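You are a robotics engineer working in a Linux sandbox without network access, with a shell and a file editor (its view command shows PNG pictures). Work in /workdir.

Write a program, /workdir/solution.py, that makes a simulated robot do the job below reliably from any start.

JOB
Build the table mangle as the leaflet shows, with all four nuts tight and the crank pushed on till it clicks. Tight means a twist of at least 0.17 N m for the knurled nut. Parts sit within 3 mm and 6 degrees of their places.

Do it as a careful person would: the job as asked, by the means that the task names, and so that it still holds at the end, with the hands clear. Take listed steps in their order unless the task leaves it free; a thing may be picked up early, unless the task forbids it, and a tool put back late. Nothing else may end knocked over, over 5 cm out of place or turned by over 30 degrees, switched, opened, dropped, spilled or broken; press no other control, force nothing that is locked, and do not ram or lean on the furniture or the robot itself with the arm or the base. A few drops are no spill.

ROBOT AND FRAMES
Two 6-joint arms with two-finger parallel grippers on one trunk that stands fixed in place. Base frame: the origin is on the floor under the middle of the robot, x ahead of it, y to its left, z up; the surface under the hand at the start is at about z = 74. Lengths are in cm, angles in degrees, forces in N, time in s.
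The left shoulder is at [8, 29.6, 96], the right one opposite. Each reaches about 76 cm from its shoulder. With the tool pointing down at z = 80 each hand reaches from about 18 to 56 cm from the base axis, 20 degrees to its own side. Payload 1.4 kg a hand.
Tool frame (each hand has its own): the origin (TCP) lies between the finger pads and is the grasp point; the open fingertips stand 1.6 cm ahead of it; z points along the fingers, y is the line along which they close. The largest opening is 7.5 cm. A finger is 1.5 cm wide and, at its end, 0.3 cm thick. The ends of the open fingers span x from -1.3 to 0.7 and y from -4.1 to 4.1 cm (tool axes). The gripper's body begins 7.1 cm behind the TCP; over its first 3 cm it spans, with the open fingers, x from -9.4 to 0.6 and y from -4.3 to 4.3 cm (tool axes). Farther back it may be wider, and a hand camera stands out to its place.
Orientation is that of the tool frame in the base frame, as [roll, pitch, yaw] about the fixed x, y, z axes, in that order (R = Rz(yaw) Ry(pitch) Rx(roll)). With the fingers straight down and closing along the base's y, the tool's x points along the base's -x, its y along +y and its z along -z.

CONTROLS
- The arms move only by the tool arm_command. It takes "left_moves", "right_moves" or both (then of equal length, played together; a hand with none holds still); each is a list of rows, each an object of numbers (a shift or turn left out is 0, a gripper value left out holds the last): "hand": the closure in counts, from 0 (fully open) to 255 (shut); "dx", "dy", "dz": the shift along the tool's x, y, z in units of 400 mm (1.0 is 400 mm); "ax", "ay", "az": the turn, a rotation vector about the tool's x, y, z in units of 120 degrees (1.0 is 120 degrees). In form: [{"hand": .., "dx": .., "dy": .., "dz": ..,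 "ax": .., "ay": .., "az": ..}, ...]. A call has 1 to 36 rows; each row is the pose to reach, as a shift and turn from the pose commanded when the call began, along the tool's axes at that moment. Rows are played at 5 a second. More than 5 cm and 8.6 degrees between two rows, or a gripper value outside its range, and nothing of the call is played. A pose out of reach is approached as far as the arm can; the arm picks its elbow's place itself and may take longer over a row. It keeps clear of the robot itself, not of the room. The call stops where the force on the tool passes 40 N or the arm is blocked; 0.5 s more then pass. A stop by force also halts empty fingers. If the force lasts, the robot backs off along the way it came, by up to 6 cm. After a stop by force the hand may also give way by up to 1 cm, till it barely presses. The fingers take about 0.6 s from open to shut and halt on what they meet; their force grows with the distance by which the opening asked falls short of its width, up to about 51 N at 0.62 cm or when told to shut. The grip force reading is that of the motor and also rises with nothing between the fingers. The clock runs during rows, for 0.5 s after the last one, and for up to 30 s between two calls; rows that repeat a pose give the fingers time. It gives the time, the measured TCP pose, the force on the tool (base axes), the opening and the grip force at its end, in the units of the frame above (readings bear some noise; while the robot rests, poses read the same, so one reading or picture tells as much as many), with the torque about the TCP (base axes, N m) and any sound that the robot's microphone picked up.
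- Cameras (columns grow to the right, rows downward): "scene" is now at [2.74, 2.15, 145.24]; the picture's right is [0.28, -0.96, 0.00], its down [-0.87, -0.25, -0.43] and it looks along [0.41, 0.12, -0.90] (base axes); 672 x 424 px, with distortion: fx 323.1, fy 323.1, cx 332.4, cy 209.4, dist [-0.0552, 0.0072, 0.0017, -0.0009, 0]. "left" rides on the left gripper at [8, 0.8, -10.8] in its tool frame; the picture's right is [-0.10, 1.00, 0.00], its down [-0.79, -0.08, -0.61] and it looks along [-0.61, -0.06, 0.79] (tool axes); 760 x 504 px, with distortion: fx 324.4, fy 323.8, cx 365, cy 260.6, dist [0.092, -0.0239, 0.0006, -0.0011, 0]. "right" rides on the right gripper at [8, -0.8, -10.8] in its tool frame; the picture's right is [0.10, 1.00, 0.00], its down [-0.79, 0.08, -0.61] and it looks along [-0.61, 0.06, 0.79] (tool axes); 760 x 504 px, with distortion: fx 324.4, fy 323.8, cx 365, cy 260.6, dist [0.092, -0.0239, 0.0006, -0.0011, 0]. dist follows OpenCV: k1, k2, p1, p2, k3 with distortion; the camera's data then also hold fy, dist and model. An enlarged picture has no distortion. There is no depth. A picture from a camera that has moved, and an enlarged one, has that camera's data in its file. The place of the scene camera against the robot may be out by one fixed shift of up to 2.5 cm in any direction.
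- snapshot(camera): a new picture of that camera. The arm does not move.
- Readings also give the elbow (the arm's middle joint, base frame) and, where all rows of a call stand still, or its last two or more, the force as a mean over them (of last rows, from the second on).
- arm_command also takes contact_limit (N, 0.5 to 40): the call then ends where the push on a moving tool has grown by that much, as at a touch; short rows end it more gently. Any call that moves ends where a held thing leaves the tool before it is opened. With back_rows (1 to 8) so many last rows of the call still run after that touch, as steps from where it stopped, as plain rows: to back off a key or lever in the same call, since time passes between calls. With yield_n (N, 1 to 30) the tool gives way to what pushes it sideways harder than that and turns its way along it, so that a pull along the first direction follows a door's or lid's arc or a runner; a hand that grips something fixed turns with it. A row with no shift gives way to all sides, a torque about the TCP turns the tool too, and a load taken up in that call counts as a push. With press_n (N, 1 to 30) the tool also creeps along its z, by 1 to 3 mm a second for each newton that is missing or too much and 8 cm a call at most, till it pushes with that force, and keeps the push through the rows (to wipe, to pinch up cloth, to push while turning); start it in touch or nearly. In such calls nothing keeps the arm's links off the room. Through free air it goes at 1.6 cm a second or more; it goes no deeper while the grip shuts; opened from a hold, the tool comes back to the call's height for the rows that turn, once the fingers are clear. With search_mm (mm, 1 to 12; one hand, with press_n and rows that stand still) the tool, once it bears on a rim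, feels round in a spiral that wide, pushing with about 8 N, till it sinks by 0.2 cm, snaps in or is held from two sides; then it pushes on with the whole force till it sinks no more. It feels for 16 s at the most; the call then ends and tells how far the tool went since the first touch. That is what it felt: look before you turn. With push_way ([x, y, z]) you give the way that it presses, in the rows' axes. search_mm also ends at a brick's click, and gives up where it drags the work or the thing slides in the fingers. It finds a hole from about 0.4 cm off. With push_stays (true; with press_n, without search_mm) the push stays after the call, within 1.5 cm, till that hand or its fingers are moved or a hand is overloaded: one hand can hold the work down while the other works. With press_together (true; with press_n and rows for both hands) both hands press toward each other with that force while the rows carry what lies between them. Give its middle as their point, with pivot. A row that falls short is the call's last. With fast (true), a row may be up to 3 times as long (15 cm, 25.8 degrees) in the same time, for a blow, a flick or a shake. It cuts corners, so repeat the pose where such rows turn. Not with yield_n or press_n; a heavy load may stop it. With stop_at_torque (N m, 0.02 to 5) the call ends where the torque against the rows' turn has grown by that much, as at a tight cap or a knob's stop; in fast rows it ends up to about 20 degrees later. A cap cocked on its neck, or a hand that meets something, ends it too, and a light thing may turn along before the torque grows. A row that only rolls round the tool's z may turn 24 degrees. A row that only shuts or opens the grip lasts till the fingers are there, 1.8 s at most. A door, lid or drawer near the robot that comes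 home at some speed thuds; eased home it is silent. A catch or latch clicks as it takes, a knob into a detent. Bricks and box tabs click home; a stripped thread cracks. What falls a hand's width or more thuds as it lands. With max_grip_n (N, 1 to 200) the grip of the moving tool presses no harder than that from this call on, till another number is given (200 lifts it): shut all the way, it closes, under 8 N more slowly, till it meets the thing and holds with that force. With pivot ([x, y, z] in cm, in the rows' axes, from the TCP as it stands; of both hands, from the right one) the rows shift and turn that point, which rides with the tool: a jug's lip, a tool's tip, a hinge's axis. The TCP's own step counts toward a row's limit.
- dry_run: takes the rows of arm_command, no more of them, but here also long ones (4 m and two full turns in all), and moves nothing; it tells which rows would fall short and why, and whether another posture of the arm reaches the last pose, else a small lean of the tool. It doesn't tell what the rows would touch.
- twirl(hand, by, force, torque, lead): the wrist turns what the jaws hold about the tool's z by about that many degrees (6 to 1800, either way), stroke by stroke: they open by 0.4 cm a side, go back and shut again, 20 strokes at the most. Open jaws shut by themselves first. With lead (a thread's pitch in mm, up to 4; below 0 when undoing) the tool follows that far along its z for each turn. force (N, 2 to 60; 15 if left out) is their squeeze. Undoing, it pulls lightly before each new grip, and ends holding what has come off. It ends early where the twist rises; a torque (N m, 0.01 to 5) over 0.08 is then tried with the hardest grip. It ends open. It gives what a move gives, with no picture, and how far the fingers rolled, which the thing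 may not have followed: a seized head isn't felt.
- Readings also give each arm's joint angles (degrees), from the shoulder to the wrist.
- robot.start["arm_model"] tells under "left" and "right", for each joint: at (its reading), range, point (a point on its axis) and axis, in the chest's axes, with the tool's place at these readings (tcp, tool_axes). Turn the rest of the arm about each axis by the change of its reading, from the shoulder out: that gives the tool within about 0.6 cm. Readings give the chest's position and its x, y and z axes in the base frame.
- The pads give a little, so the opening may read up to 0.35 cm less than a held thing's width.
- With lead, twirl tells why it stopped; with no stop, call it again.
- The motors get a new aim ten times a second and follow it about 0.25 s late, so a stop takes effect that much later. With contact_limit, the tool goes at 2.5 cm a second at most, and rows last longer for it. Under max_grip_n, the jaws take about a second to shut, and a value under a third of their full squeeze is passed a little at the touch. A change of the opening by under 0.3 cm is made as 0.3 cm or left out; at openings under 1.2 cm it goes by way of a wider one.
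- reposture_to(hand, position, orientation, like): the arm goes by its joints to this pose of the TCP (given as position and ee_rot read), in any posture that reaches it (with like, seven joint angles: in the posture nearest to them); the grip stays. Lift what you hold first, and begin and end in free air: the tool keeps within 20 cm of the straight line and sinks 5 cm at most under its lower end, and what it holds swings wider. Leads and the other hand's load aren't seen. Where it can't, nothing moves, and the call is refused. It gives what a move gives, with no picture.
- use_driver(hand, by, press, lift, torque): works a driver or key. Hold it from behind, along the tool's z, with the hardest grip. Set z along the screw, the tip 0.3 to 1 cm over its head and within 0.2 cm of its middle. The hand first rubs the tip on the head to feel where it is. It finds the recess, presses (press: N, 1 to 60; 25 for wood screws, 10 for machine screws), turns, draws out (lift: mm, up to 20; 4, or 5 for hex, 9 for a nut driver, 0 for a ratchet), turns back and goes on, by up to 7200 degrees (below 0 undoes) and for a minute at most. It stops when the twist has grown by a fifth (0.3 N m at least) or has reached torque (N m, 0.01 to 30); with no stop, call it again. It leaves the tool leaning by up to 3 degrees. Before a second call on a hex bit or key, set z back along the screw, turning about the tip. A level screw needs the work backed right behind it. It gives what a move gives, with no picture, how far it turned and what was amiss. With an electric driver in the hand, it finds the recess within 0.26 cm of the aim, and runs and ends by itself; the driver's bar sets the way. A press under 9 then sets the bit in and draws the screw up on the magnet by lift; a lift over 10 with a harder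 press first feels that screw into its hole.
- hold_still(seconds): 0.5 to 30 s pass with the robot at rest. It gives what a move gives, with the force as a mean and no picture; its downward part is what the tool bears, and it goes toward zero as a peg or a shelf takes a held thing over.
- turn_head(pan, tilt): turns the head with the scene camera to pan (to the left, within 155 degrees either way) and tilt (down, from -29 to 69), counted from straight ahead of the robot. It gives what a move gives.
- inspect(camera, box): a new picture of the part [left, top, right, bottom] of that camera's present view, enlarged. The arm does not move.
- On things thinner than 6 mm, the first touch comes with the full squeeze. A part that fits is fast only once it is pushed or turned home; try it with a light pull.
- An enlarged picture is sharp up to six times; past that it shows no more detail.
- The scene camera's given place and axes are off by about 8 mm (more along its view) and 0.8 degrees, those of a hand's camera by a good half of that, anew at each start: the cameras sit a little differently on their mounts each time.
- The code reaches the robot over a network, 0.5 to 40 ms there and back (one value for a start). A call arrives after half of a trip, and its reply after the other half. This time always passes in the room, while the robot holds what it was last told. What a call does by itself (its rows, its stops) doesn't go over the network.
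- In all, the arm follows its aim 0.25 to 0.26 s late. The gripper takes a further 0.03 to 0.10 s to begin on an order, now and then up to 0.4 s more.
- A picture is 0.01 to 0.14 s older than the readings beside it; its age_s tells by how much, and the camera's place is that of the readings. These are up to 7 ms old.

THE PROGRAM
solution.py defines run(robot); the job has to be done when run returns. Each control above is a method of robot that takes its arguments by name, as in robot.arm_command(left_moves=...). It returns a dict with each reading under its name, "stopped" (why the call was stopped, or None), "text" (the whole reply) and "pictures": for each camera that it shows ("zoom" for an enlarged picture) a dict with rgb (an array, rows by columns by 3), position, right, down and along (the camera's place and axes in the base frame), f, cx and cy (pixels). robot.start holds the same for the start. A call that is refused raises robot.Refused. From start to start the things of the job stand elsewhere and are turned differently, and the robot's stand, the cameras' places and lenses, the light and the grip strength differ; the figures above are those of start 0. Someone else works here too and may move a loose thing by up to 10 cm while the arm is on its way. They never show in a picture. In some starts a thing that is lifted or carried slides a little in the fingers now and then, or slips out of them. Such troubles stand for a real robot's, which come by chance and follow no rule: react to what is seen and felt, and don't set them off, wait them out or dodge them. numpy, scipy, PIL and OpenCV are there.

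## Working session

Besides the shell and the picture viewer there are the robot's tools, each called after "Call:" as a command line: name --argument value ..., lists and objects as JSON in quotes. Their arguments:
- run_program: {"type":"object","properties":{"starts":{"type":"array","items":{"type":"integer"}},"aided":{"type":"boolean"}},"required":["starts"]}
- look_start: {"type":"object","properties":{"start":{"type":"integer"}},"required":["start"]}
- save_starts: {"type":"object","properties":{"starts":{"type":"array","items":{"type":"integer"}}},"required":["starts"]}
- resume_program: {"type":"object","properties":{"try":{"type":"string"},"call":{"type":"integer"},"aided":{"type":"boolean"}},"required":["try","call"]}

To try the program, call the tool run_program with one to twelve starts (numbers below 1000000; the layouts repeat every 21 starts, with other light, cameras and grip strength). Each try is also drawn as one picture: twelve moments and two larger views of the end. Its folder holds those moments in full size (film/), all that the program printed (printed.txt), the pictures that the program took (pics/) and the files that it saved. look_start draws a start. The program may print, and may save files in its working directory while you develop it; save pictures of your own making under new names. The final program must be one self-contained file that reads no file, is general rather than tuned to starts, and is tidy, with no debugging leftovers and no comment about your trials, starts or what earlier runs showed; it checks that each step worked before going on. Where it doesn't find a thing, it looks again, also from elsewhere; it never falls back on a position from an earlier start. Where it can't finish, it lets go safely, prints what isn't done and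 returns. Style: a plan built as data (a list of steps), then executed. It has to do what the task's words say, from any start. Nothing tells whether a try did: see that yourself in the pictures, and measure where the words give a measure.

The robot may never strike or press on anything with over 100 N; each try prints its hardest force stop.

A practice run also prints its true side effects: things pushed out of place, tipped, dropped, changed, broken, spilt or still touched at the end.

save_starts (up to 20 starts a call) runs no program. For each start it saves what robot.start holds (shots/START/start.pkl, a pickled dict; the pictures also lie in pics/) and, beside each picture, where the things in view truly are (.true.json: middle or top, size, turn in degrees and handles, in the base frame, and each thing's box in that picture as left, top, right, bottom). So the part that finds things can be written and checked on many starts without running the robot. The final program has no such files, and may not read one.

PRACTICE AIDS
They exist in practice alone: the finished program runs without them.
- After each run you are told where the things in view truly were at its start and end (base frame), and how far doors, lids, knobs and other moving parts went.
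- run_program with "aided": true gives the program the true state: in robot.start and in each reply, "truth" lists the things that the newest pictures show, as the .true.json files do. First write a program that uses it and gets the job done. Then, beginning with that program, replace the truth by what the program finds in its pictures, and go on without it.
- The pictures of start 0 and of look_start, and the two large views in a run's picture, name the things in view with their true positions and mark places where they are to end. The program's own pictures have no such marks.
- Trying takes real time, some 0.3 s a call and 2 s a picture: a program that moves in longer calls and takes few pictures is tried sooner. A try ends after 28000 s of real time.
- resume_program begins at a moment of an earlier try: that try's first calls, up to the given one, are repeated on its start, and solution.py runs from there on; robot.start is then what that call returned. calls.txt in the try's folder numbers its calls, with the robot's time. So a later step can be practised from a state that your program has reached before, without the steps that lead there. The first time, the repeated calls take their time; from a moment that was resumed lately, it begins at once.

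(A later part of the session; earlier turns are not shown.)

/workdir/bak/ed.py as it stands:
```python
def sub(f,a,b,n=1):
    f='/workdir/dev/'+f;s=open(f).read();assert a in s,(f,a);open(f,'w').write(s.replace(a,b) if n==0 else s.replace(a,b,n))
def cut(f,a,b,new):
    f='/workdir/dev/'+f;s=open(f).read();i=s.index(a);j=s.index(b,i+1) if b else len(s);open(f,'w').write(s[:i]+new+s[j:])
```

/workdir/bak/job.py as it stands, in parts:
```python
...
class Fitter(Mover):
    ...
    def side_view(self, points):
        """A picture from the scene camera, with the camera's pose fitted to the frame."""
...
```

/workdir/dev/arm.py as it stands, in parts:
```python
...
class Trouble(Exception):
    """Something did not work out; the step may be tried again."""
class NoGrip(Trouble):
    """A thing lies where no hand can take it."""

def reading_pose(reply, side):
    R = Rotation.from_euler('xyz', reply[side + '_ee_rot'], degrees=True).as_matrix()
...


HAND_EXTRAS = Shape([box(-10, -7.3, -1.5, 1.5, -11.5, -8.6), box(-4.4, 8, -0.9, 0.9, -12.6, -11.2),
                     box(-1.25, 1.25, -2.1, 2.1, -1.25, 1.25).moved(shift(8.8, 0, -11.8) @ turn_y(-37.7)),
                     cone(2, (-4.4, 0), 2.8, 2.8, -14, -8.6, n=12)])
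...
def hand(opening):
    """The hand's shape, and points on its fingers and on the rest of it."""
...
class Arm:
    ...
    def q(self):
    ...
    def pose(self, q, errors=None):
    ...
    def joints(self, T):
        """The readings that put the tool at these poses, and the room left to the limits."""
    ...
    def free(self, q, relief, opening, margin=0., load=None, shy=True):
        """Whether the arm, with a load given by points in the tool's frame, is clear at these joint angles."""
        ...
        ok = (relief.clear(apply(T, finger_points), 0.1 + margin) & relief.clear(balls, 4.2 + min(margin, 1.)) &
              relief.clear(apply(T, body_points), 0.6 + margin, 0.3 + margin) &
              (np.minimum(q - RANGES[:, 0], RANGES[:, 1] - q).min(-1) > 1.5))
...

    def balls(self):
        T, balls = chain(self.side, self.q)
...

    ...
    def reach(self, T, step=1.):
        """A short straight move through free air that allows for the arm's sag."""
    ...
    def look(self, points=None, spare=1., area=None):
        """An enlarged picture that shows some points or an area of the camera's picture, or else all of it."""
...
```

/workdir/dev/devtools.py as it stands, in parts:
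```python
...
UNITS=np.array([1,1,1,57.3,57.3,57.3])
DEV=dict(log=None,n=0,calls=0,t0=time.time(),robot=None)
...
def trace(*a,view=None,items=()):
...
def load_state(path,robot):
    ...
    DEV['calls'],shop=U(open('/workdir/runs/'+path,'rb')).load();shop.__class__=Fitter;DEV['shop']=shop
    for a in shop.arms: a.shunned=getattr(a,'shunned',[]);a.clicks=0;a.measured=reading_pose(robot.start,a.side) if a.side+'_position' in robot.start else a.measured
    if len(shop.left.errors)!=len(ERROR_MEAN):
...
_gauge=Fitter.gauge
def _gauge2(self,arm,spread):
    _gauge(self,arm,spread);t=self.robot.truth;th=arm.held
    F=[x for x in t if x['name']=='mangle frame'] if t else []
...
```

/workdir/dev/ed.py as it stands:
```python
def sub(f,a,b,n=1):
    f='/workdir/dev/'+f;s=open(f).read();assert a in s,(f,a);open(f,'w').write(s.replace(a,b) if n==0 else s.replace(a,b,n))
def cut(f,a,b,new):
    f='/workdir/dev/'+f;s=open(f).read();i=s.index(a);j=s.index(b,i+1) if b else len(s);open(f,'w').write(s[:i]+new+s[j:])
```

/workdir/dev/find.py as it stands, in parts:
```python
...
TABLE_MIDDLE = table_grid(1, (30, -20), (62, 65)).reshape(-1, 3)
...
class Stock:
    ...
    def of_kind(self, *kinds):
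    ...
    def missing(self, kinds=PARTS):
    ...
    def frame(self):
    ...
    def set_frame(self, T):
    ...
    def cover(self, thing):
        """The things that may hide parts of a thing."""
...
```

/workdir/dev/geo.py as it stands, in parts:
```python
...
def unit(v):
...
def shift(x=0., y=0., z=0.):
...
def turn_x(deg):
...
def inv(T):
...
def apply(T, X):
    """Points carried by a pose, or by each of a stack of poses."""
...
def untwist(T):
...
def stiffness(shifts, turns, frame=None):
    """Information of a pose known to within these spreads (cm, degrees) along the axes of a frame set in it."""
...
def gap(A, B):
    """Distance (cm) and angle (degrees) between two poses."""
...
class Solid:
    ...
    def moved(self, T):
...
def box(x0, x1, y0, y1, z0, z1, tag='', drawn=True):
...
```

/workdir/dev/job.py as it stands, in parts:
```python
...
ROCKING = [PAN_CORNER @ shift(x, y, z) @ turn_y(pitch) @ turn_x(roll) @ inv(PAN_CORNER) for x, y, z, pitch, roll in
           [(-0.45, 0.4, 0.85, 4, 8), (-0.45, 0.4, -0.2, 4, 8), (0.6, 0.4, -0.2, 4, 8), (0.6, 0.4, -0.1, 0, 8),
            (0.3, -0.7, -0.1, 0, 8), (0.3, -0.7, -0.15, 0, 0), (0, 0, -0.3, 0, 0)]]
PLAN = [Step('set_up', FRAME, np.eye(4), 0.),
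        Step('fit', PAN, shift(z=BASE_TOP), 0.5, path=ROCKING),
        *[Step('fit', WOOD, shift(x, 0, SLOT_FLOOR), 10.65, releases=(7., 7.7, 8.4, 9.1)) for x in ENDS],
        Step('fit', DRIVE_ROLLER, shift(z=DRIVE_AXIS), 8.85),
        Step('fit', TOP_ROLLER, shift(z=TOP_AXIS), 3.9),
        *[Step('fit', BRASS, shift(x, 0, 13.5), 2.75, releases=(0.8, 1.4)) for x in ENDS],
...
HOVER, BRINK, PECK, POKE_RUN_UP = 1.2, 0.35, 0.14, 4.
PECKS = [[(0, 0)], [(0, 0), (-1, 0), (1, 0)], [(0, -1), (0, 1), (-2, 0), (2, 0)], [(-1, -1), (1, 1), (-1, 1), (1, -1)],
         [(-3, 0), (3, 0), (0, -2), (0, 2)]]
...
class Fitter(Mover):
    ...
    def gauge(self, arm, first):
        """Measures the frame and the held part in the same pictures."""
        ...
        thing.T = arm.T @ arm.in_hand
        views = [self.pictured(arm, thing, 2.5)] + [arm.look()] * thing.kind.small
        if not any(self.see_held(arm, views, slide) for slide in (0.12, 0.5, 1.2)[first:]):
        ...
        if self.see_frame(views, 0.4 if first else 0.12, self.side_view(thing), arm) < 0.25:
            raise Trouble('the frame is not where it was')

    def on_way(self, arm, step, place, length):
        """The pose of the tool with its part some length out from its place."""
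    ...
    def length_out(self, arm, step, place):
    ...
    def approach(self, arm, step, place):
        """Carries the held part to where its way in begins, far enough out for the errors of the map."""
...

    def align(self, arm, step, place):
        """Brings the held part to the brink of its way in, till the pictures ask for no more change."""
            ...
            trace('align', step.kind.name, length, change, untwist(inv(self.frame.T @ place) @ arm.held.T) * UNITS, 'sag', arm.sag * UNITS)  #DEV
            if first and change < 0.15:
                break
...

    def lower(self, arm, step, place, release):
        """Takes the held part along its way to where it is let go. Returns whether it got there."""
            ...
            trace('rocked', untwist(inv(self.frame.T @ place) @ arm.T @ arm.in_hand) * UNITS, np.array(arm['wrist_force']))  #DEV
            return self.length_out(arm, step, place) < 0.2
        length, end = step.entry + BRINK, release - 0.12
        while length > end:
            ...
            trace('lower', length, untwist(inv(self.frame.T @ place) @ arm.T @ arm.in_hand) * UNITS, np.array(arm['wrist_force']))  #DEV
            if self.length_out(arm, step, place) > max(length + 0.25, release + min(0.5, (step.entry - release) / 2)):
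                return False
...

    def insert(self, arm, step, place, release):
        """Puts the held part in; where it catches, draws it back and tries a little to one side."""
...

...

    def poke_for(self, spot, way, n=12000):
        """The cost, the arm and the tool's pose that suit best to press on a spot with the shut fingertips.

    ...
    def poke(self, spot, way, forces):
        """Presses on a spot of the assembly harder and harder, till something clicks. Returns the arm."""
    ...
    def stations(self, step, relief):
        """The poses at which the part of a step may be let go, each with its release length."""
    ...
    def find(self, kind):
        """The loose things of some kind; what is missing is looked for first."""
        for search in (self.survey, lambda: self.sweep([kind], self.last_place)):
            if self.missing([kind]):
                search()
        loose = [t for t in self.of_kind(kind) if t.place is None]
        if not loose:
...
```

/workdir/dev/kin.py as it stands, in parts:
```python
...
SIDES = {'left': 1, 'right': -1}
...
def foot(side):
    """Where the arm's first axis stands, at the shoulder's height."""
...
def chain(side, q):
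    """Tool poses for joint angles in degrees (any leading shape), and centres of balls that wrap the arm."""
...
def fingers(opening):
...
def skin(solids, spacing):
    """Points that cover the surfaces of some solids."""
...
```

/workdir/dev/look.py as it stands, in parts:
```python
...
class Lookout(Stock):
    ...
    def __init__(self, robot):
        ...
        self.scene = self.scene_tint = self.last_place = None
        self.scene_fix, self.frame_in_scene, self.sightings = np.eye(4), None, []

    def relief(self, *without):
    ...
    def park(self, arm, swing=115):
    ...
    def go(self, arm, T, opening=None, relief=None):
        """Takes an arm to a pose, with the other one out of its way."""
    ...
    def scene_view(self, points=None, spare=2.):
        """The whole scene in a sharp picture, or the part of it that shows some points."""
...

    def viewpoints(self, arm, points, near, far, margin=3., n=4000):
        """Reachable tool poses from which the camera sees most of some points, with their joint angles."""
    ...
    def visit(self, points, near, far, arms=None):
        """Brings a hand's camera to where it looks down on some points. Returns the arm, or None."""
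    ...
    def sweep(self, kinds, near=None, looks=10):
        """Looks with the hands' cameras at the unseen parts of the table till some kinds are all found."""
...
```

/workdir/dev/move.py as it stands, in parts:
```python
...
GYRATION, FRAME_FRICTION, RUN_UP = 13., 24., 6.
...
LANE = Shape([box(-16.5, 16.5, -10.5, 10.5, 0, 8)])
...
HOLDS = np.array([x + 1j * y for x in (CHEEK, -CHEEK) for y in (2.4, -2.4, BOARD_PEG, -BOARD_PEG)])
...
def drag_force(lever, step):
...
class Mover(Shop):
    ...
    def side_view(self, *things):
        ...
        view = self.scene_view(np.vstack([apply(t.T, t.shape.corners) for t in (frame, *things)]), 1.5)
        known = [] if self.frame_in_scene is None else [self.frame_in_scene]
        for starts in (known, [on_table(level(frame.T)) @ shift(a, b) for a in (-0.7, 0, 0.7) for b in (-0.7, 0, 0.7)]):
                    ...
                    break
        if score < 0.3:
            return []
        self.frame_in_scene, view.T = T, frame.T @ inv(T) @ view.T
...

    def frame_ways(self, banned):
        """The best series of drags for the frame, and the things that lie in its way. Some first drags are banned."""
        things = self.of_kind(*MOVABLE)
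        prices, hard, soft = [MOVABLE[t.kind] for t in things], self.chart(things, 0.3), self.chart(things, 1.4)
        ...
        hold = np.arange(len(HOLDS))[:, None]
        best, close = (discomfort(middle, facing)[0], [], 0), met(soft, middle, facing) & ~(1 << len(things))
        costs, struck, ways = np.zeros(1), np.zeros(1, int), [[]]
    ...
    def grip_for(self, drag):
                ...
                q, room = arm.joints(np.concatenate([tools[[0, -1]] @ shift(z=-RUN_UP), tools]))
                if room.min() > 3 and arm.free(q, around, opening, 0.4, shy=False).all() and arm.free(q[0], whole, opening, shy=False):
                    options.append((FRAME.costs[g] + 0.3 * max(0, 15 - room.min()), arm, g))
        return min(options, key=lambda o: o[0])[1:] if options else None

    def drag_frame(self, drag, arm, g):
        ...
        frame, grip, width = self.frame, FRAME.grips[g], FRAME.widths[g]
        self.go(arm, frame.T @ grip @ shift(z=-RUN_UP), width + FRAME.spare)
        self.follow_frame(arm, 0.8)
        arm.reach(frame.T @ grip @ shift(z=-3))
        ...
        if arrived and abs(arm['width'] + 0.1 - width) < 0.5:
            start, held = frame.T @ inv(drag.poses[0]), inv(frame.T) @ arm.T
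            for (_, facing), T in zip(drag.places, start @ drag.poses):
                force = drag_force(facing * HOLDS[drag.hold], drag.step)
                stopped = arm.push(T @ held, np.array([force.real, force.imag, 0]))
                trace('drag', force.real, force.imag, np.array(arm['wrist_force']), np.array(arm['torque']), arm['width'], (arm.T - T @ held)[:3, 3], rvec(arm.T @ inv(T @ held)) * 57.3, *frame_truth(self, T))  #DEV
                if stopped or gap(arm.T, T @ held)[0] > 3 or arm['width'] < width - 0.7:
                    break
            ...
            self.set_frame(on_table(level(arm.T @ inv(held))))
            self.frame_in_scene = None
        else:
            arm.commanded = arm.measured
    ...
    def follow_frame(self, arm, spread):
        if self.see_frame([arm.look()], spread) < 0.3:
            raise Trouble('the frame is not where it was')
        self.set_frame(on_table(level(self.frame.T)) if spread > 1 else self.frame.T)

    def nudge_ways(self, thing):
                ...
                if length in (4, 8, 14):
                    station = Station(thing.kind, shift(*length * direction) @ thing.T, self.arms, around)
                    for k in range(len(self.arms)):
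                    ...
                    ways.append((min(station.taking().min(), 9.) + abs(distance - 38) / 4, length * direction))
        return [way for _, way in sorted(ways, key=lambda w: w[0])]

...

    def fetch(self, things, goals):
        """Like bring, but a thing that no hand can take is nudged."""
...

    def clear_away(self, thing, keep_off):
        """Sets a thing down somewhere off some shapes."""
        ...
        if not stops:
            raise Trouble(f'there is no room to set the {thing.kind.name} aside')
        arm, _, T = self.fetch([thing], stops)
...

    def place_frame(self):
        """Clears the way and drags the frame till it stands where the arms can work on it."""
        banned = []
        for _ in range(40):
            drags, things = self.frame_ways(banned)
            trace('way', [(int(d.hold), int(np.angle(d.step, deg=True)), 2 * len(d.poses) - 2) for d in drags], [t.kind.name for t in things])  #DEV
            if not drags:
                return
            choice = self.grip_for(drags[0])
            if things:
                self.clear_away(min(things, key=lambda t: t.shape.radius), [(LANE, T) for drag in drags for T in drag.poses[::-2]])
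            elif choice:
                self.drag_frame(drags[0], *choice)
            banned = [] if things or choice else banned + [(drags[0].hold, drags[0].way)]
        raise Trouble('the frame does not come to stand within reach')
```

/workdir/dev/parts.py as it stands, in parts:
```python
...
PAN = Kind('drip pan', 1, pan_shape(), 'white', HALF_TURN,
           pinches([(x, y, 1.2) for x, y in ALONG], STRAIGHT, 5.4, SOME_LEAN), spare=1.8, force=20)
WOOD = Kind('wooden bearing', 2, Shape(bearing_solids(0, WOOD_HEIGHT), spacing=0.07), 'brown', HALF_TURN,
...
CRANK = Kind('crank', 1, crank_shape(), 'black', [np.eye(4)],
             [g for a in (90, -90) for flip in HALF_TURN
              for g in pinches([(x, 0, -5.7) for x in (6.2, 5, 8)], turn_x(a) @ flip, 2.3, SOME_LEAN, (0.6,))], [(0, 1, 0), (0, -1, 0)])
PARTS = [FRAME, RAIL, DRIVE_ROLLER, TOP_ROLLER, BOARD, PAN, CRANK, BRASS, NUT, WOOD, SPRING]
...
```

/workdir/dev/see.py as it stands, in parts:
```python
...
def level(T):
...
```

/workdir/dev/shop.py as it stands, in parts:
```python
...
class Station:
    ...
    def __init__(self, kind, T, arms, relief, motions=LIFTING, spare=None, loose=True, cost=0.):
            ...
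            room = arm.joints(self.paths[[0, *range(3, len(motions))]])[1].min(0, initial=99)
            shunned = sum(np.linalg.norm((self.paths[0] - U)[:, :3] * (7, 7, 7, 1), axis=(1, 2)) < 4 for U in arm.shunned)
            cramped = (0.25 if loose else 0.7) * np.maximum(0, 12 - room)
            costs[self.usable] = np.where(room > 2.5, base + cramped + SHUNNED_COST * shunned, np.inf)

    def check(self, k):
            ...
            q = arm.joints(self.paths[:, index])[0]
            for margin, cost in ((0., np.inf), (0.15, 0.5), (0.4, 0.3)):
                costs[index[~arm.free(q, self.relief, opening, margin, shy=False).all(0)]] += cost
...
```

```bash
cd /workdir/dev; cat > /tmp/e.py <<'EOF'
from ed import *
cut('move.py',"        known = [] if self.frame_in_scene is None","        if score < 0.3:\n            return []",'''        score, known = 0., self.frame_in_scene
        if known is not None and gap(known, frame.T) < (1.5,) and gap(known, frame.T)[1] < 3:
            score, T, _ = best_fit([view], frame.shape, [known], stiffness(0.5, 0.6), 0.1, self.cover(frame), fine=0.05)
        if score < 0.45:
            starts = [on_table(level(frame.T)) @ shift(a, b) for a in (-0.7, 0, 0.7) for b in (-0.7, 0, 0.7)]
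            score, T, _ = best_fit([view], frame.shape, starts, stiffness(0.8, 1.), 0.3, self.cover(frame), 3, 0.05)
        trace('side', score, untwist(inv(frame.T) @ T) * UNITS)  #DEV
''')
sub('move.py',"if known is not None and gap(known, frame.T) < (1.5,) and gap(known, frame.T)[1] < 3:","if np.less(gap(known, frame.T), (1.5, 3)).all():")
sub('look.py',"self.sightings = np.eye(4), None, []","self.sightings = np.eye(4), np.eye(4), []")
sub('move.py',"            self.frame_in_scene = None\n","")
sub('job.py',"views = [self.pictured(arm, thing, 2.5)] + [arm.look()] * thing.kind.small","views = [self.pictured(arm, thing, 2.5)] + ([arm.look()] if thing.kind.small else [])")
sub('devtools.py',"    for a in shop.arms: a.shunned=","    shop.frame_in_scene=getattr(shop,'frame_in_scene',np.eye(4))\n    for a in shop.arms: a.shunned=")
sub('devtools.py',"def _gauge2(self,arm,spread):\n    _gauge(self,arm,spread);","def _gauge2(self,arm,first):\n    _gauge(self,arm,first);")

# ---- set up
cut('move.py',"    def place_frame(self):",None,'''    def place_frame(self):
        """Clears the way and drags the frame till it stands where the arms can work on it."""
        banned, fixed, count, thrift = [], [], len(self.things), 0.3
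        for _ in range(40):
            if len(self.things) < count:
                self.take_stock(PARTS)
            count = len(self.things)
            drags, things = self.frame_ways(banned, fixed, thrift)
            trace('way', [(int(d.hold), int(np.angle(d.step, deg=True)), 2 * len(d.poses) - 2) for d in drags], [t.kind.name for t in things])  #DEV
            if not drags:
                return
            drag, choice = drags[0], self.grip_for(drags[0])
            if things:
                thing = min(things, key=lambda t: t.shape.radius)
                try:
                    self.clear_away(thing, [(LANE, T) for drag in drags for T in drag.poses[::-2]])
                except NoGrip:
                    fixed.append(thing)
            elif choice:
                self.drag_frame(drag, *choice)
                banned, thrift = [], thrift + 0.15
            else:
                banned.append((drag.hold, drag.way if sum(hold == drag.hold for hold, _ in banned) < 2 else slice(None)))
''')
sub('move.py',"def frame_ways(self, banned):\n        \"\"\"The best series of drags for the frame, and the things that lie in its way. Some first drags are banned.\"\"\"\n        things = self.of_kind(*MOVABLE)",
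"def frame_ways(self, banned, fixed, thrift):\n        \"\"\"The best series of drags for the frame, and the things that lie in its way.\n\n        Some first drags are banned, some things are fixed, and a gain of less than thrift is not worth a drag.\"\"\"\n        things = [t for t in self.of_kind(*MOVABLE) if t not in fixed]")
sub('move.py',"best, close = (discomfort(middle, facing)[0], [], 0),","best, close = (discomfort(middle, facing)[0] - thrift, [], 0),")
sub('move.py',"                if room.min() > 3 and arm.free(q, around,","                if room.min() > 3 and not arm.shuns(tools[0]) and arm.free(q, around,")
sub('move.py',"arm.free(q, around, opening, 0.4, shy=False).all() and arm.free(q[0], whole, opening, shy=False):\n                    options.append((FRAME.costs[g] + 0.3 * max(0, 15 - room.min()), arm, g))",
"arm.free(q[0], whole, opening, shy=False):\n                    if arm.free(q, around, opening, 0.4, shy=False).all():\n                        options.append((FRAME.costs[g] + 0.3 * max(0, 15 - room.min()), arm, g))")
sub('move.py',"        self.go(arm, frame.T @ grip @ shift(z=-RUN_UP), width + FRAME.spare)\n        self.follow_frame(arm, 0.8)","        arm.shunned.append(frame.T @ grip)\n        self.go(arm, frame.T @ grip @ shift(z=-RUN_UP), width + FRAME.spare)\n        self.follow_frame(arm, 0.8)")
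sub('move.py',"            start, held = frame.T @ inv(drag.poses[0]), inv(frame.T) @ arm.T\n","            arm.shunned.pop()\n            start, held, share = frame.T @ inv(drag.poses[0]), inv(frame.T) @ arm.T, 0.85\n")
sub('move.py',"                force = drag_force(facing * HOLDS[drag.hold], drag.step)\n","                force = share * drag_force(facing * HOLDS[drag.hold], drag.step)\n")
sub('move.py',"                if stopped or gap(arm.T, T @ held)[0] > 3 or","                share = np.clip(share + 0.06 * ((T @ held - arm.T)[:2, 3] @ (1, 1j) / drag.step).real, 0.5, 1.2)\n                if stopped or gap(arm.T, T @ held)[0] > 3 or")
sub('arm.py',"    def balls(self):","""    def shuns(self, T):
        \"\"\"How often the arm has failed near each of some poses.\"\"\"
        return sum(np.linalg.norm((T - U)[..., :3, :] * (7, 7, 7, 1), axis=(-1, -2)) < 4 for U in self.shunned)

    def balls(self):""")
sub('shop.py',"            shunned = sum(np.linalg.norm((self.paths[0] - U)[:, :3] * (7, 7, 7, 1), axis=(1, 2)) < 4 for U in arm.shunned)\n","")
sub('shop.py',"SHUNNED_COST * shunned,","SHUNNED_COST * arm.shuns(self.paths[0]),")
cut('move.py',"    def fetch(self, things, goals):","    def clear_away",'''    def taking_cost(self, thing, T):
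        """What the best grip on a thing would cost if it lay at some pose."""
        station = Station(thing.kind, T, self.arms, self.relief(thing))
        for k in range(len(self.arms)):
            station.check(k)
        return station.taking().min()

    def fetch(self, things, goals):
        """Like bring, but a thing that no hand can take is nudged."""
        try:
            return self.bring(things, goals)
        except NoGrip:
            stuck = [t for t in things if t in self.things and not np.isfinite(self.taking_cost(t, t.T))]
            if stuck:
                self.nudge(stuck[self.rng.integers(len(stuck))])
            raise

''')
cut('move.py',"                    station = Station(thing.kind, shift(*length * direction) @ thing.T, self.arms, around)","        return [way for _, way in sorted",'''                    cost = self.taking_cost(thing, shift(*length * direction) @ thing.T)
                    distance = min(np.linalg.norm((moved.mean(0) - foot(side))[:2]) for side in SIDES)
                    ways.append((min(cost, 9.) + abs(distance - 38) / 4, length * direction))
''')
sub('move.py',"    def taking_cost(self, thing, T):","    def taking_cost(self, thing, T, relief):")
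sub('move.py',"station = Station(thing.kind, T, self.arms, self.relief(thing))\n        for k","station = Station(thing.kind, T, self.arms, relief)\n        for k")
sub('move.py',"self.taking_cost(t, t.T))]","self.taking_cost(t, t.T, self.relief(t)))]")
sub('move.py',"shift(*length * direction) @ thing.T)\n","shift(*length * direction) @ thing.T, around)\n")
sub('move.py',"            raise Trouble(f'there is no room to set the","            raise NoGrip(f'there is no room to set the")
sub('move.py',"""        if self.see_frame([arm.look()], spread) < 0.3:
            raise Trouble('the frame is not where it was')
""","""        if self.see_frame([arm.look()], spread) < 0.3:
            raise Astray('the frame is not where it was')
""")
sub('job.py',"raise Trouble('the frame is not where it was')","raise Astray('the frame is not where it was')")
sub('arm.py',"def reading_pose(","class Astray(Trouble):\n    \"\"\"The frame does not stand where the map has it.\"\"\"\n\n\ndef reading_pose(")
sub('look.py',"    def viewpoints(self,",'''    def refind_frame(self):
        """Looks for the frame afresh with the scene camera."""
        for arm in self.arms:
            self.park(arm)
        scan = Scan(self.scene_view(), TABLE_MIDDLE, self.scene_tint)
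        spots = table_grid(0.7, self.frame.T[:2, 3] - 13, self.frame.T[:2, 3] + 13).reshape(-1, 3)
        found = scan.best(FRAME, spots, 0.5, 8)
        if found and found[0].score > 0.25:
            self.set_frame(min(found[0].T @ HALF_TURN, key=lambda T: gap(T, self.frame.T)[1]))

    def take_stock(self, kinds):
        """Looks for the missing things of some kinds."""
        for search in (self.survey, lambda: self.sweep(kinds, self.last_place)):
            if self.missing(kinds):
                search()

    def viewpoints(self,''')
cut('job.py',"        for search in (self.survey,","        loose = [t for t","        self.take_stock([kind])\n")
# crank: camera outside
sub('parts.py',"""             [g for a in (90, -90) for flip in HALF_TURN
              for g in pinches([(x, 0, -5.7) for x in (6.2, 5, 8)], turn_x(a) @ flip, 2.3, SOME_LEAN, (0.6,))], [(0, 1, 0), (0, -1, 0)])""",
"""             [g for a in (90, -90) for flip, cost in zip(HALF_TURN, (4., 0.)) for g in
              pinches([(x, 0, -5.7) for x in (6.2, 5, 8)], turn_x(a) @ flip, 2.3, SOME_LEAN, (0.6,), cost)], [(0, 1, 0), (0, -1, 0)])""")
sub('parts.py',"pinches([(x, y, 1.2) for x, y in ALONG], STRAIGHT, 5.4, SOME_LEAN)","pinches([(x, 0, 1.2) for x in (0, 1, -1, 2, -2, 3, -3, 4, -4, 5, -5)], STRAIGHT, 5.4, SOME_LEAN)")
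EOF
PYTHONPATH=.:$PYTHONPATH python3 /tmp/e.py; cat > t4.py <<'EOF'
from devtools import *
print([ (round(g[0,0],2),c) for g,c in zip(CRANK.grips,CRANK.costs)][::24])
class R: start={}
shop=load_state('037_start33/state_0.pkl',R)
step=PLAN[1];things=shop.of_kind(PAN);rel=shop.relief(*things)
st=list(shop.stations(step,rel))[0];arm=shop.left
out=[]
idx=np.argwhere(st.usable)
for m in (0,.3,.6,.9,1.2):
    ok=[]
    for n,(t,g) in enumerate(idx):
        if np.isfinite(st.costs[0,t,g]) and arm.free(arm.joints(st.paths[:,n])[0],rel,st.openings[g],m,shy=False).all():
            ok.append((int(t),round(float(apply(PAN.grips[g],(0,0,.65))[0])),round(float(lean_of(st.paths[0,n])))))
    print(m,len(ok),ok[:40])
EOF
python3 t4.py
```

```text
[(np.float64(-0.87), np.float64(4.0)), (np.float64(-0.98), np.float64(4.3)), (np.float64(0.94), np.float64(0.0)), (np.float64(0.77), np.float64(0.3)), (np.float64(-1.0), np.float64(4.0)), (np.float64(-0.77), np.float64(4.3)), (np.float64(0.98), np.float64(0.0)), (np.float64(0.98), np.float64(0.6))]
0 0 []
0.3 0 []
0.6 0 []
0.9 0 []
1.2 0 []
```

```bash
cd /workdir/dev; cat > t4.py <<'EOF'
from devtools import *
class R: start={}
shop=load_state(sys.argv[1]+'/state_0.pkl',R) if (sys:=__import__('sys')) else 0
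step=PLAN[1];things=shop.of_kind(PAN);rel=shop.relief(*things)
st=list(shop.stations(step,rel))[0];arm=shop.left
print(level(shop.frame.T))
idx=np.argwhere(st.usable);F=shop.frame.T
rows={}
for n,(t,g) in enumerate(idx):
    if np.isfinite(st.costs[0,t,g]):
        T=st.paths[:,n];q=arm.joints(T)[0];_,fp,bp=hand(st.openings[g])
        X=apply(inv(F)@T,bp).reshape(-1,3);d=FRAME.shape.distance(X);k=np.argmin(d)
        balls=FRAME.shape.distance(apply(inv(F),chain('left',q)[1].reshape(-1,3))).min()
        m=max([m for m in (0,.3,.6,.9) if arm.free(q,rel,st.openings[g],m,shy=False).all()],default=-1)
        rows.setdefault((int(t),round(float(lean_of(st.paths[0,n])))),[]).append((round(float(apply(PAN.grips[g],(0,0,.65))[0])),d[k],bp[k%len(bp)][0],balls,m))
for key in sorted(rows):
    b=sorted(rows[key],key=lambda r:-r[1])[:2];print(key,*['x%d d%.1f at %.0f ball %.1f m%.1f |'%r for r in b])
EOF
python3 t4.py 037_start33
```

```text
[  36.62   22.57 -109.77]
(0, -30) x-5 d0.7 at -10 ball 0.7 m-1.0 | x-4 d-0.2 at -10 ball 0.4 m-1.0 |
(0, -25) x-5 d1.2 at -10 ball 1.6 m-1.0 | x-4 d0.2 at -10 ball 0.7 m-1.0 |
(0, -20) x-5 d1.0 at 11 ball 1.8 m-1.0 | x-4 d0.7 at -10 ball 1.3 m-1.0 |
(0, -15) x-4 d1.0 at 11 ball 2.4 m-1.0 | x-3 d0.4 at -10 ball 1.6 m-1.0 |
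(0, -10) x-3 d0.7 at 11 ball 3.2 m-1.0 | x-2 d0.2 at -10 ball 2.4 m-1.0 |
(0, -5) x-1 d0.1 at -10 ball 3.1 m-1.0 | x-2 d0.1 at 11 ball 3.9 m-1.0 |
(0, 0) x0 d0.0 at -10 ball 3.8 m-1.0 | x-1 d-0.1 at 11 ball 4.6 m-1.0 |
(0, 5) x1 d0.0 at -10 ball 4.4 m-1.0 | x0 d-0.1 at 11 ball 5.2 m-1.0 |
(0, 10) x2 d-0.1 at -10 ball 4.9 m-1.0 | x1 d-0.1 at 11 ball 5.7 m-1.0 |
(0, 15) x2 d0.0 at 11 ball 6.2 m-1.0 | x3 d-0.2 at -10 ball 5.4 m-1.0 |
(0, 20) x3 d0.2 at 11 ball 6.5 m-1.0 | x4 d-0.3 at -9 ball 5.8 m-1.0 |
(0, 25) x4 d0.6 at 11 ball 6.8 m-1.0 | x5 d-0.4 at -9 ball 6.0 m-1.0 |
(0, 30) x5 d0.5 at -9 ball 6.9 m-1.0 | x4 d0.0 at 11 ball 7.5 m-1.0 |
(0, 35) x5 d0.6 at 11 ball 6.6 m-1.0 | x4 d-0.4 at 11 ball 5.6 m-1.0 |
(0, 40) x5 d0.2 at 11 ball 4.6 m-1.0 | x4 d-0.8 at 11 ball 3.6 m-1.0 |
(0, 45) x5 d-0.1 at 11 ball 3.3 m-1.0 | x4 d-0.9 at 11 ball 2.6 m-1.0 |
(1, -30) x-5 d1.5 at 11 ball 1.9 m-1.0 | x-4 d0.8 at -10 ball 1.2 m-1.0 |
(1, -25) x-4 d1.4 at -10 ball 1.7 m-1.0 | x-5 d0.9 at 11 ball 2.6 m-1.0 |
(1, -20) x-3 d1.0 at -10 ball 1.8 m-1.0 | x-4 d0.6 at 11 ball 2.4 m-1.0 |
(1, -15) x-2 d0.8 at -10 ball 2.0 m-1.0 | x-3 d0.3 at 11 ball 2.5 m-1.0 |
(1, -10) x-1 d0.6 at -10 ball 2.4 m-1.0 | x-2 d0.0 at 11 ball 3.2 m-1.0 |
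(1, -5) x0 d0.4 at 11 ball 3.3 m-1.0 | x-1 d-0.2 at 11 ball 4.1 m-1.0 |
(1, 0) x1 d0.3 at 11 ball 4.1 m-1.0 | x0 d-0.4 at 11 ball 5.0 m-1.0 |
(1, 5) x2 d0.3 at 11 ball 4.9 m-1.0 | x3 d-0.6 at -10 ball 4.1 m-1.0 |
(1, 10) x3 d0.3 at -10 ball 5.5 m-1.0 | x2 d-0.5 at 11 ball 6.3 m-1.0 |
(1, 15) x4 d0.3 at -10 ball 6.1 m-1.0 | x3 d-0.3 at 11 ball 6.8 m-1.0 |
(1, 20) x5 d0.2 at -9 ball 6.5 m-1.0 | x4 d-0.1 at 11 ball 7.2 m-1.0 |
(1, 25) x5 d0.3 at 11 ball 7.5 m-1.0 | x4 d-0.6 at 11 ball 7.8 m-1.0 |
(1, 30) x5 d-0.1 at 11 ball 7.2 m-1.0 | x-3 d-0.8 at 2 ball 0.2 m-1.0 |
(1, 35) x5 d-0.5 at 11 ball 5.7 m-1.0 | x-1 d-0.7 at 5 ball 0.3 m-1.0 |
(1, 40) x5 d-0.7 at 11 ball 4.2 m-1.0 | x3 d-0.9 at 9 ball 2.4 m-1.0 |
(1, 45) x0 d-0.6 at 3 ball -0.1 m-1.0 | x5 d-0.7 at 11 ball 2.5 m-1.0 |
```

```bash
cd /workdir/dev; cat > /tmp/e.py <<'EOF'
from ed import *
sub('parts.py',"pinches([(x, 0, 1.2) for x in (0, 1, -1, 2, -2, 3, -3, 4, -4, 5, -5)], STRAIGHT, 5.4, SOME_LEAN)","[g for x in np.arange(-8, 8.1, 1) for g in pinches([(x, 0, 1.2)], STRAIGHT, 5.4, SOME_LEAN)]")
EOF
PYTHONPATH=.:$PYTHONPATH python3 /tmp/e.py; python3 t4.py 037_start33 | awk 'NR==1 || /-30|-25|-20|35|40|45/'; python3 t4.py 037_start37 | awk 'NR==1 || /-30|-25|-20|35|40|45/'
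```

```text
[  36.62   22.57 -109.77]
(0, -30) x-6 d1.5 at 11 ball 1.4 m-1.0 | x-7 d1.2 at 10 ball 2.1 m-1.0 |
(0, -25) x-5 d1.2 at -10 ball 1.6 m-1.0 | x-6 d1.0 at 11 ball 2.0 m-1.0 |
(0, -20) x-5 d1.0 at 11 ball 1.8 m-1.0 | x-4 d0.7 at -10 ball 1.3 m-1.0 |
(0, 35) x5 d0.6 at 11 ball 6.6 m-1.0 | x6 d0.4 at -9 ball 7.0 m-1.0 |
(0, 40) x6 d1.1 at 11 ball 5.6 m0.0 | x7 d0.4 at -9 ball 6.7 m-1.0 |
(0, 45) x7 d1.3 at -9 ball 4.6 m0.0 | x6 d0.9 at 11 ball 3.7 m0.0 |
(1, -30) x-5 d1.5 at 11 ball 1.9 m-1.0 | x-6 d1.3 at 11 ball 2.2 m-1.0 |
(1, -25) x-4 d1.4 at -10 ball 1.7 m-1.0 | x-5 d0.9 at 11 ball 2.6 m-1.0 |
(1, -20) x-3 d1.0 at -10 ball 1.8 m-1.0 | x-4 d0.6 at 11 ball 2.4 m-1.0 |
(1, 35) x7 d0.9 at -9 ball 7.3 m-1.0 | x6 d0.5 at 11 ball 6.5 m-1.0 |
(1, 40) x7 d1.3 at 11 ball 5.7 m0.0 | x8 d0.9 at -9 ball 6.5 m-1.0 |
(1, 45) x8 d1.9 at -9 ball 5.0 m0.0 | x7 d1.2 at 11 ball 4.2 m0.0 |
[  41.37   20.76 -100.44]
(0, -30) x-6 d1.5 at 11 ball 1.7 m-1.0 | x-7 d1.2 at 10 ball 2.9 m-1.0 |
(0, -25) x-5 d1.2 at -10 ball 1.9 m-1.0 | x-6 d1.0 at 11 ball 2.8 m-1.0 |
(0, -20) x-5 d1.0 at 11 ball 2.8 m-1.0 | x-4 d0.7 at -10 ball 1.9 m-1.0 |
(0, 35) x5 d0.6 at 11 ball 6.2 m-1.0 | x6 d0.4 at -9 ball 7.0 m-1.0 |
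(0, 40) x6 d1.1 at 11 ball 5.4 m0.0 | x7 d0.4 at -9 ball 6.2 m-1.0 |
(0, 45) x7 d1.3 at -9 ball 4.6 m0.0 | x6 d0.9 at 11 ball 3.8 m0.0 |
(1, -30) x-5 d1.5 at 11 ball 2.6 m-1.0 | x-6 d1.3 at 11 ball 2.6 m-1.0 |
(1, -25) x-4 d1.4 at -10 ball 2.4 m-1.0 | x-5 d0.9 at 11 ball 2.8 m-1.0 |
(1, -20) x-3 d1.0 at -10 ball 2.4 m-1.0 | x-4 d0.6 at 11 ball 2.5 m-1.0 |
(1, 35) x7 d0.9 at -9 ball 6.6 m0.0 | x6 d0.5 at 11 ball 6.3 m-1.0 |
(1, 40) x7 d1.3 at 11 ball 5.4 m0.0 | x8 d0.9 at -9 ball 6.4 m-1.0 |
(1, 45) x8 d1.9 at -9 ball 4.5 m0.0 | x7 d1.2 at 11 ball 3.5 m0.0 |
```

```bash
cd /workdir/dev; cat > /tmp/e.py <<'EOF'
from ed import *
sub('parts.py',"[g for x in np.arange(-8, 8.1, 1) for g in pinches([(x, 0, 1.2)], STRAIGHT, 5.4, SOME_LEAN)]",
"[g for lean in SOME_LEAN for x in np.arange(-1.5, 1.6, 0.25) for g in pinches([(x + lean / 6, 0, 1.2)], STRAIGHT, 5.4, [lean])],\n          ")
sub('parts.py',"[lean])],\n          , spare=1.8","[lean])],\n           spare=1.8")
sub('arm.py',"box(-1.25, 1.25, -2.1, 2.1, -1.25, 1.25)","box(-1.15, 1.15, -2.1, 2.1, -1.15, 1.15)")
sub('arm.py',"relief.clear(apply(T, body_points), 0.6 + margin, 0.3 + margin)","relief.clear(apply(T, body_points), 0.35 + margin + min(margin, 0.25), 0.3 + margin)")
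sub('shop.py',"(0.15, 0.5), (0.4, 0.3)","(0.15, 0.8), (0.4, 0.3)")
sub('job.py',"""[(-0.45, 0.4, 0.85, 4, 8), (-0.45, 0.4, -0.2, 4, 8), (0.6, 0.4, -0.2, 4, 8), (0.6, 0.4, -0.1, 0, 8),
            (0.3, -0.7, -0.1, 0, 8), (0.3, -0.7, -0.15, 0, 0), (0, 0, -0.3, 0, 0)]]""",
"""[(-0.45, 0.4, 0.85, 4, 8), (-0.45, 0.4, -0.2, 4, 8), (0.35, 0.4, -0.2, 2.5, 8), (0.5, 0.4, -0.1, 0, 8),
            (0.3, -0.7, -0.1, 0, 8), (0.3, -0.7, -0.15, 0, 0), (0.1, 0, -0.3, 0, 0)]]""")
EOF
PYTHONPATH=.:$PYTHONPATH python3 /tmp/e.py; sed -i 's/round(float(apply(PAN.grips\[g\],(0,0,.65))\[0\]))/float(apply(PAN.grips[g],(0,0,.65))[0])/; s/x%d d/x%.1f d/' t4.py; python3 t4.py 037_start33 | awk 'NR==1 || /m0/'; python3 t4.py 037_start37 | awk 'NR==1 || /m0/'
```

```text
[  36.62   22.57 -109.77]
(0, 0) x-0.3 d0.8 at 10 ball 4.4 m0.0 | x-0.1 d0.6 at -10 ball 4.2 m0.0 |
(0, 5) x0.8 d0.7 at -10 ball 5.0 m0.0 | x0.5 d0.6 at 10 ball 5.2 m0.0 |
(0, 10) x1.6 d0.7 at 10 ball 5.6 m0.0 | x1.9 d0.5 at -10 ball 5.5 m0.0 |
(0, 15) x2.7 d0.6 at -10 ball 6.0 m0.0 | x2.5 d0.6 at 10 ball 6.2 m0.0 |
(0, 20) x3.5 d0.7 at -9 ball 6.5 m0.0 | x3.3 d0.7 at 10 ball 6.7 m0.0 |
(0, 25) x4.1 d0.9 at 10 ball 7.1 m0.0 | x4.4 d0.7 at -9 ball 6.9 m0.0 |
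(0, 30) x5.0 d1.0 at -9 ball 7.3 m0.0 | x4.7 d0.9 at 10 ball 7.5 m0.0 |
(0, 35) x5.5 d1.3 at 10 ball 7.2 m0.0 | x5.8 d1.2 at -9 ball 7.4 m0.0 |
(0, 40) x6.4 d1.5 at -9 ball 6.1 m0.0 | x6.1 d1.4 at 10 ball 5.8 m0.0 |
(0, 45) x7.0 d2.0 at -9 ball 4.6 m0.0 | x6.7 d1.7 at 10 ball 4.4 m0.0 |
(1, -10) x-1.7 d1.1 at 10 ball 2.9 m0.0 | x-1.5 d1.0 at -10 ball 2.7 m-1.0 |
(1, -5) x-0.4 d0.9 at 10 ball 3.5 m0.0 | x-0.1 d0.6 at -10 ball 3.3 m-1.0 |
(1, 0) x0.7 d0.8 at -10 ball 4.3 m0.0 | x0.5 d0.6 at 10 ball 4.5 m0.0 |
(1, 5) x1.5 d0.7 at 10 ball 5.2 m0.0 | x1.8 d0.6 at -10 ball 5.0 m0.0 |
(1, 10) x2.6 d0.7 at -10 ball 5.8 m0.0 | x2.4 d0.6 at 10 ball 6.0 m0.0 |
(1, 15) x3.5 d0.8 at 10 ball 6.4 m0.0 | x3.7 d0.6 at -10 ball 6.3 m0.0 |
(1, 20) x4.3 d0.8 at -9 ball 7.0 m0.0 | x4.0 d0.7 at 10 ball 7.2 m0.0 |
(1, 25) x4.9 d0.9 at 10 ball 7.6 m0.0 | x5.1 d0.9 at -9 ball 7.4 m0.0 |
(1, 30) x5.7 d1.2 at -9 ball 7.8 m0.0 | x5.5 d1.0 at 10 ball 7.9 m0.0 |
(1, 35) x6.3 d1.4 at 10 ball 7.1 m0.0 | x6.5 d1.3 at -9 ball 7.3 m0.0 |
(1, 40) x6.9 d1.7 at 10 ball 6.0 m0.0 | x7.1 d1.7 at -9 ball 6.2 m0.0 |
(1, 45) x7.5 d2.2 at 10 ball 4.9 m0.0 | x7.7 d2.1 at -10 ball 5.1 m0.0 |
[  41.37   20.76 -100.44]
(0, -5) x-1.4 d0.9 at 10 ball 3.7 m0.0 | x-1.1 d0.7 at -10 ball 3.5 m0.0 |
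(0, 0) x-0.3 d0.8 at 10 ball 4.4 m0.0 | x-0.1 d0.6 at -10 ball 4.2 m0.0 |
(0, 5) x0.8 d0.7 at -10 ball 5.0 m0.0 | x0.5 d0.6 at 10 ball 5.1 m0.0 |
(0, 10) x1.6 d0.7 at 10 ball 5.6 m0.0 | x1.9 d0.5 at -10 ball 5.5 m-1.0 |
(0, 15) x2.7 d0.6 at -10 ball 6.1 m0.0 | x2.5 d0.6 at 10 ball 6.2 m0.0 |
(0, 20) x3.5 d0.7 at -9 ball 6.6 m0.0 | x3.3 d0.7 at 10 ball 6.7 m0.0 |
(0, 25) x4.1 d0.9 at 10 ball 7.1 m0.0 | x4.4 d0.7 at -9 ball 6.9 m0.0 |
(0, 30) x5.0 d1.0 at -9 ball 7.4 m0.0 | x4.7 d0.9 at 10 ball 7.5 m0.0 |
(0, 35) x5.5 d1.3 at 10 ball 6.7 m0.0 | x5.8 d1.2 at -9 ball 6.8 m0.0 |
(0, 40) x6.4 d1.5 at -9 ball 5.8 m0.0 | x6.1 d1.4 at 10 ball 5.6 m0.0 |
(0, 45) x7.0 d2.0 at -9 ball 4.6 m0.0 | x6.7 d1.7 at 10 ball 4.4 m0.0 |
(1, -20) x-3.9 d1.3 at 10 ball 2.5 m0.0 | x-3.6 d1.3 at 10 ball 2.5 m-1.0 |
(1, -15) x-2.5 d1.3 at -10 ball 2.4 m0.0 | x-2.8 d1.3 at 10 ball 2.6 m0.0 |
(1, -10) x-1.7 d1.1 at 10 ball 2.7 m0.0 | x-1.5 d1.0 at -10 ball 2.7 m0.0 |
(1, -5) x-0.4 d0.9 at 10 ball 3.0 m0.0 | x-0.1 d0.6 at -10 ball 2.8 m0.0 |
(1, 0) x0.7 d0.8 at -10 ball 3.7 m0.0 | x0.5 d0.6 at 10 ball 3.9 m0.0 |
(1, 5) x1.5 d0.7 at 10 ball 4.4 m0.0 | x1.8 d0.6 at -10 ball 4.2 m0.0 |
(1, 10) x2.6 d0.7 at -10 ball 4.9 m0.0 | x2.4 d0.6 at 10 ball 5.1 m-1.0 |
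(1, 15) x3.5 d0.8 at 10 ball 5.5 m0.0 | x3.7 d0.6 at -10 ball 5.3 m-1.0 |
(1, 20) x4.3 d0.8 at -9 ball 6.0 m0.0 | x4.0 d0.7 at 10 ball 6.2 m0.0 |
(1, 25) x4.9 d0.9 at 10 ball 6.5 m0.0 | x5.1 d0.9 at -9 ball 6.3 m0.0 |
(1, 30) x5.7 d1.2 at -9 ball 6.8 m0.0 | x5.5 d1.0 at 10 ball 6.9 m0.0 |
(1, 35) x6.3 d1.4 at 10 ball 7.0 m0.0 | x6.5 d1.3 at -9 ball 6.9 m0.0 |
(1, 40) x6.9 d1.7 at 10 ball 5.8 m0.0 | x7.1 d1.7 at -9 ball 6.0 m0.0 |
(1, 45) x7.5 d2.2 at 10 ball 4.5 m0.0 | x7.7 d2.1 at -10 ball 4.8 m0.0 |
```

```bash
cd /workdir/dev; cat > /tmp/e.py <<'EOF'
from ed import *
sub('parts.py',"[g for lean in SOME_LEAN for x in np.arange(-1.5, 1.6, 0.25) for g in pinches([(x + lean / 6, 0, 1.2)], STRAIGHT, 5.4, [lean])],",
"[g for lean in SOME_LEAN for g in pinches([(x + lean / 5.7, 0, 1.2) for x in (-0.2, 0.7, 0.05, 0.45, -0.5, 1.)], STRAIGHT, 5.4, [lean])],")

cut('job.py',"    def insert(self, arm","    def poke_for(",'''    def is_in(self, arm, step, place, release):
        """Whether the held part is at the end of its way, as far as the arm's readings tell."""
        return self.length_out(arm, step, place) < release + min(0.5, (step.entry - release) / 2)

    def check_room(self, arm, step, place, release):
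        """Raises Trouble if the hand would meet the frame on the way in, as the part lies in the fingers."""
        motions = [shift(*step.way * length) for length in np.arange(release, step.entry + 1, 0.7)] + list(step.path)
        room = min(FRAME.shape.distance(apply(motion @ place @ inv(arm.in_hand), hand(arm.opening)[2])).min() for motion in motions)
        trace('room', room)  #DEV
        if room < 0:
            raise Trouble(f'the {step.kind.name} lies badly in the fingers')

    def insert(self, arm, step, place, release):
        """Puts the held part in; where it catches, draws it back and tries a little to one side."""
        self.approach(arm, step, place)
        for pecks in PECKS:
            self.check_grip(arm)
            self.align(arm, step, place, release)
            sideways = unit(np.cross(step.way, (arm.held.centre - (arm.T @ arm.mount)[:3, 3]) @ self.frame.T[:3, :3]))
            for a, b in pecks:
                aim = shift(*PECK * (a * np.cross(sideways, step.way) + b * sideways)) @ place
                if a or b:
                    arm.reach(self.on_way(arm, step, aim, step.entry + BRINK), 0.3)
                if self.lower(arm, step, aim, release):
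                    with suppress(Trouble):
                        self.gauge(arm, False)
                    trace('in?', untwist(inv(self.frame.T @ place) @ arm.T @ arm.in_hand) * UNITS)  #DEV
                    if self.is_in(arm, step, place, release):
                        return
                arm.reach(self.on_way(arm, step, aim, step.entry + HOVER), 0.6)
        raise Trouble(f'the {step.kind.name} does not go in')

    def see_fitted(self, arm, thing, step):
        """Measures where a part has come to sit. Returns the score of the fit and the pose in the frame's coordinates."""
        place = shift(*step.place[:3, 3] - thing.place[:3, 3]) @ thing.place
        views = [arm.look()] + ([self.pictured(arm, thing, 2.)] if thing.kind.small else [])
        side = self.side_view(thing)
        if self.see_frame(views, 0.3, side, arm, thing) < 0.25:
            raise Astray('the frame is not where it was')
        starts = [self.frame.T @ shift(*step.way * length) @ place @ turn
                  for length in np.arange(0, step.entry + 0.5, 0.3) for turn in step.turns]
        hold = stiffness(0.2, (2. if len(step.turns) == 1 else 10., 2., 2.))
        score, T, _ = best_fit(views + side, thing.shape, starts, hold, 0.1 if len(step.turns) == 1 else 0.3, self.cover(thing), 4, 0.04)
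        trace('fitted', thing.kind.name, score, untwist(inv(self.frame.T @ place) @ T) * UNITS, view=views[-1], items=[(thing.shape, T)])  #DEV
        return score, inv(self.frame.T) @ T

    def verify(self, arm, thing, step):
        """Checks that a part sits in its place, and presses it down if it has stuck on its way there.

        Otherwise the part counts as loose again, and Trouble is raised."""
        for attempt in range(4):
            if attempt or arm is None:
                arm = self.visit(apply(thing.T, thing.kind.skin[::1 + len(thing.kind.skin) // 20]), 16, 26) or arm or self.left
            score, place = self.see_fitted(arm, thing, step)
            length, beside, angle = step.misfit(place)
            trace('verify', score, length, beside, angle)  #DEV
            if score > 0.4 and length < step.leeway and beside < step.leeway and angle < 5:
                if thing.kind is CRANK:
                    thing.place = place
                    self.set_frame(self.frame.T)
                return
            if attempt and score > 0.4 and beside < 0.6 and step.top is not None:
                with suppress(NoGrip):
                    thing.place = place
                    self.set_frame(self.frame.T)
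                    self.poke(apply(place, step.top), -step.way, (4, 8))
                thing.place = shift(*step.place[:3, 3] - place[:3, 3]) @ pose(min(step.place @ thing.kind.turns, key=lambda T: gap(T, place)[1]), place[:3, 3])
            elif attempt > 1:
                break
        thing.place, thing.T = None, self.frame.T @ place
        if score < 0.4:
            self.lose(thing, arm)
        raise Trouble(f'the {thing.kind.name} does not sit in its place')

''')
sub('job.py',"    def align(self, arm, step, place):","    def align(self, arm, step, place, release):")
sub('job.py',"            if first and change < 0.15:","            if not first:\n                self.check_room(arm, step, place, release)\n            elif change < 0.15:")
sub('job.py',"            return self.length_out(arm, step, place) < 0.2\n","            return self.length_out(arm, step, place) < 0.3\n")
sub('job.py',"            if self.length_out(arm, step, place) > max(length + 0.25, release + min(0.5, (step.entry - release) / 2)):","            if self.length_out(arm, step, place) > length + 0.25 and not self.is_in(arm, step, place, release):")
EOF
echo
```

```text
(no output)
```

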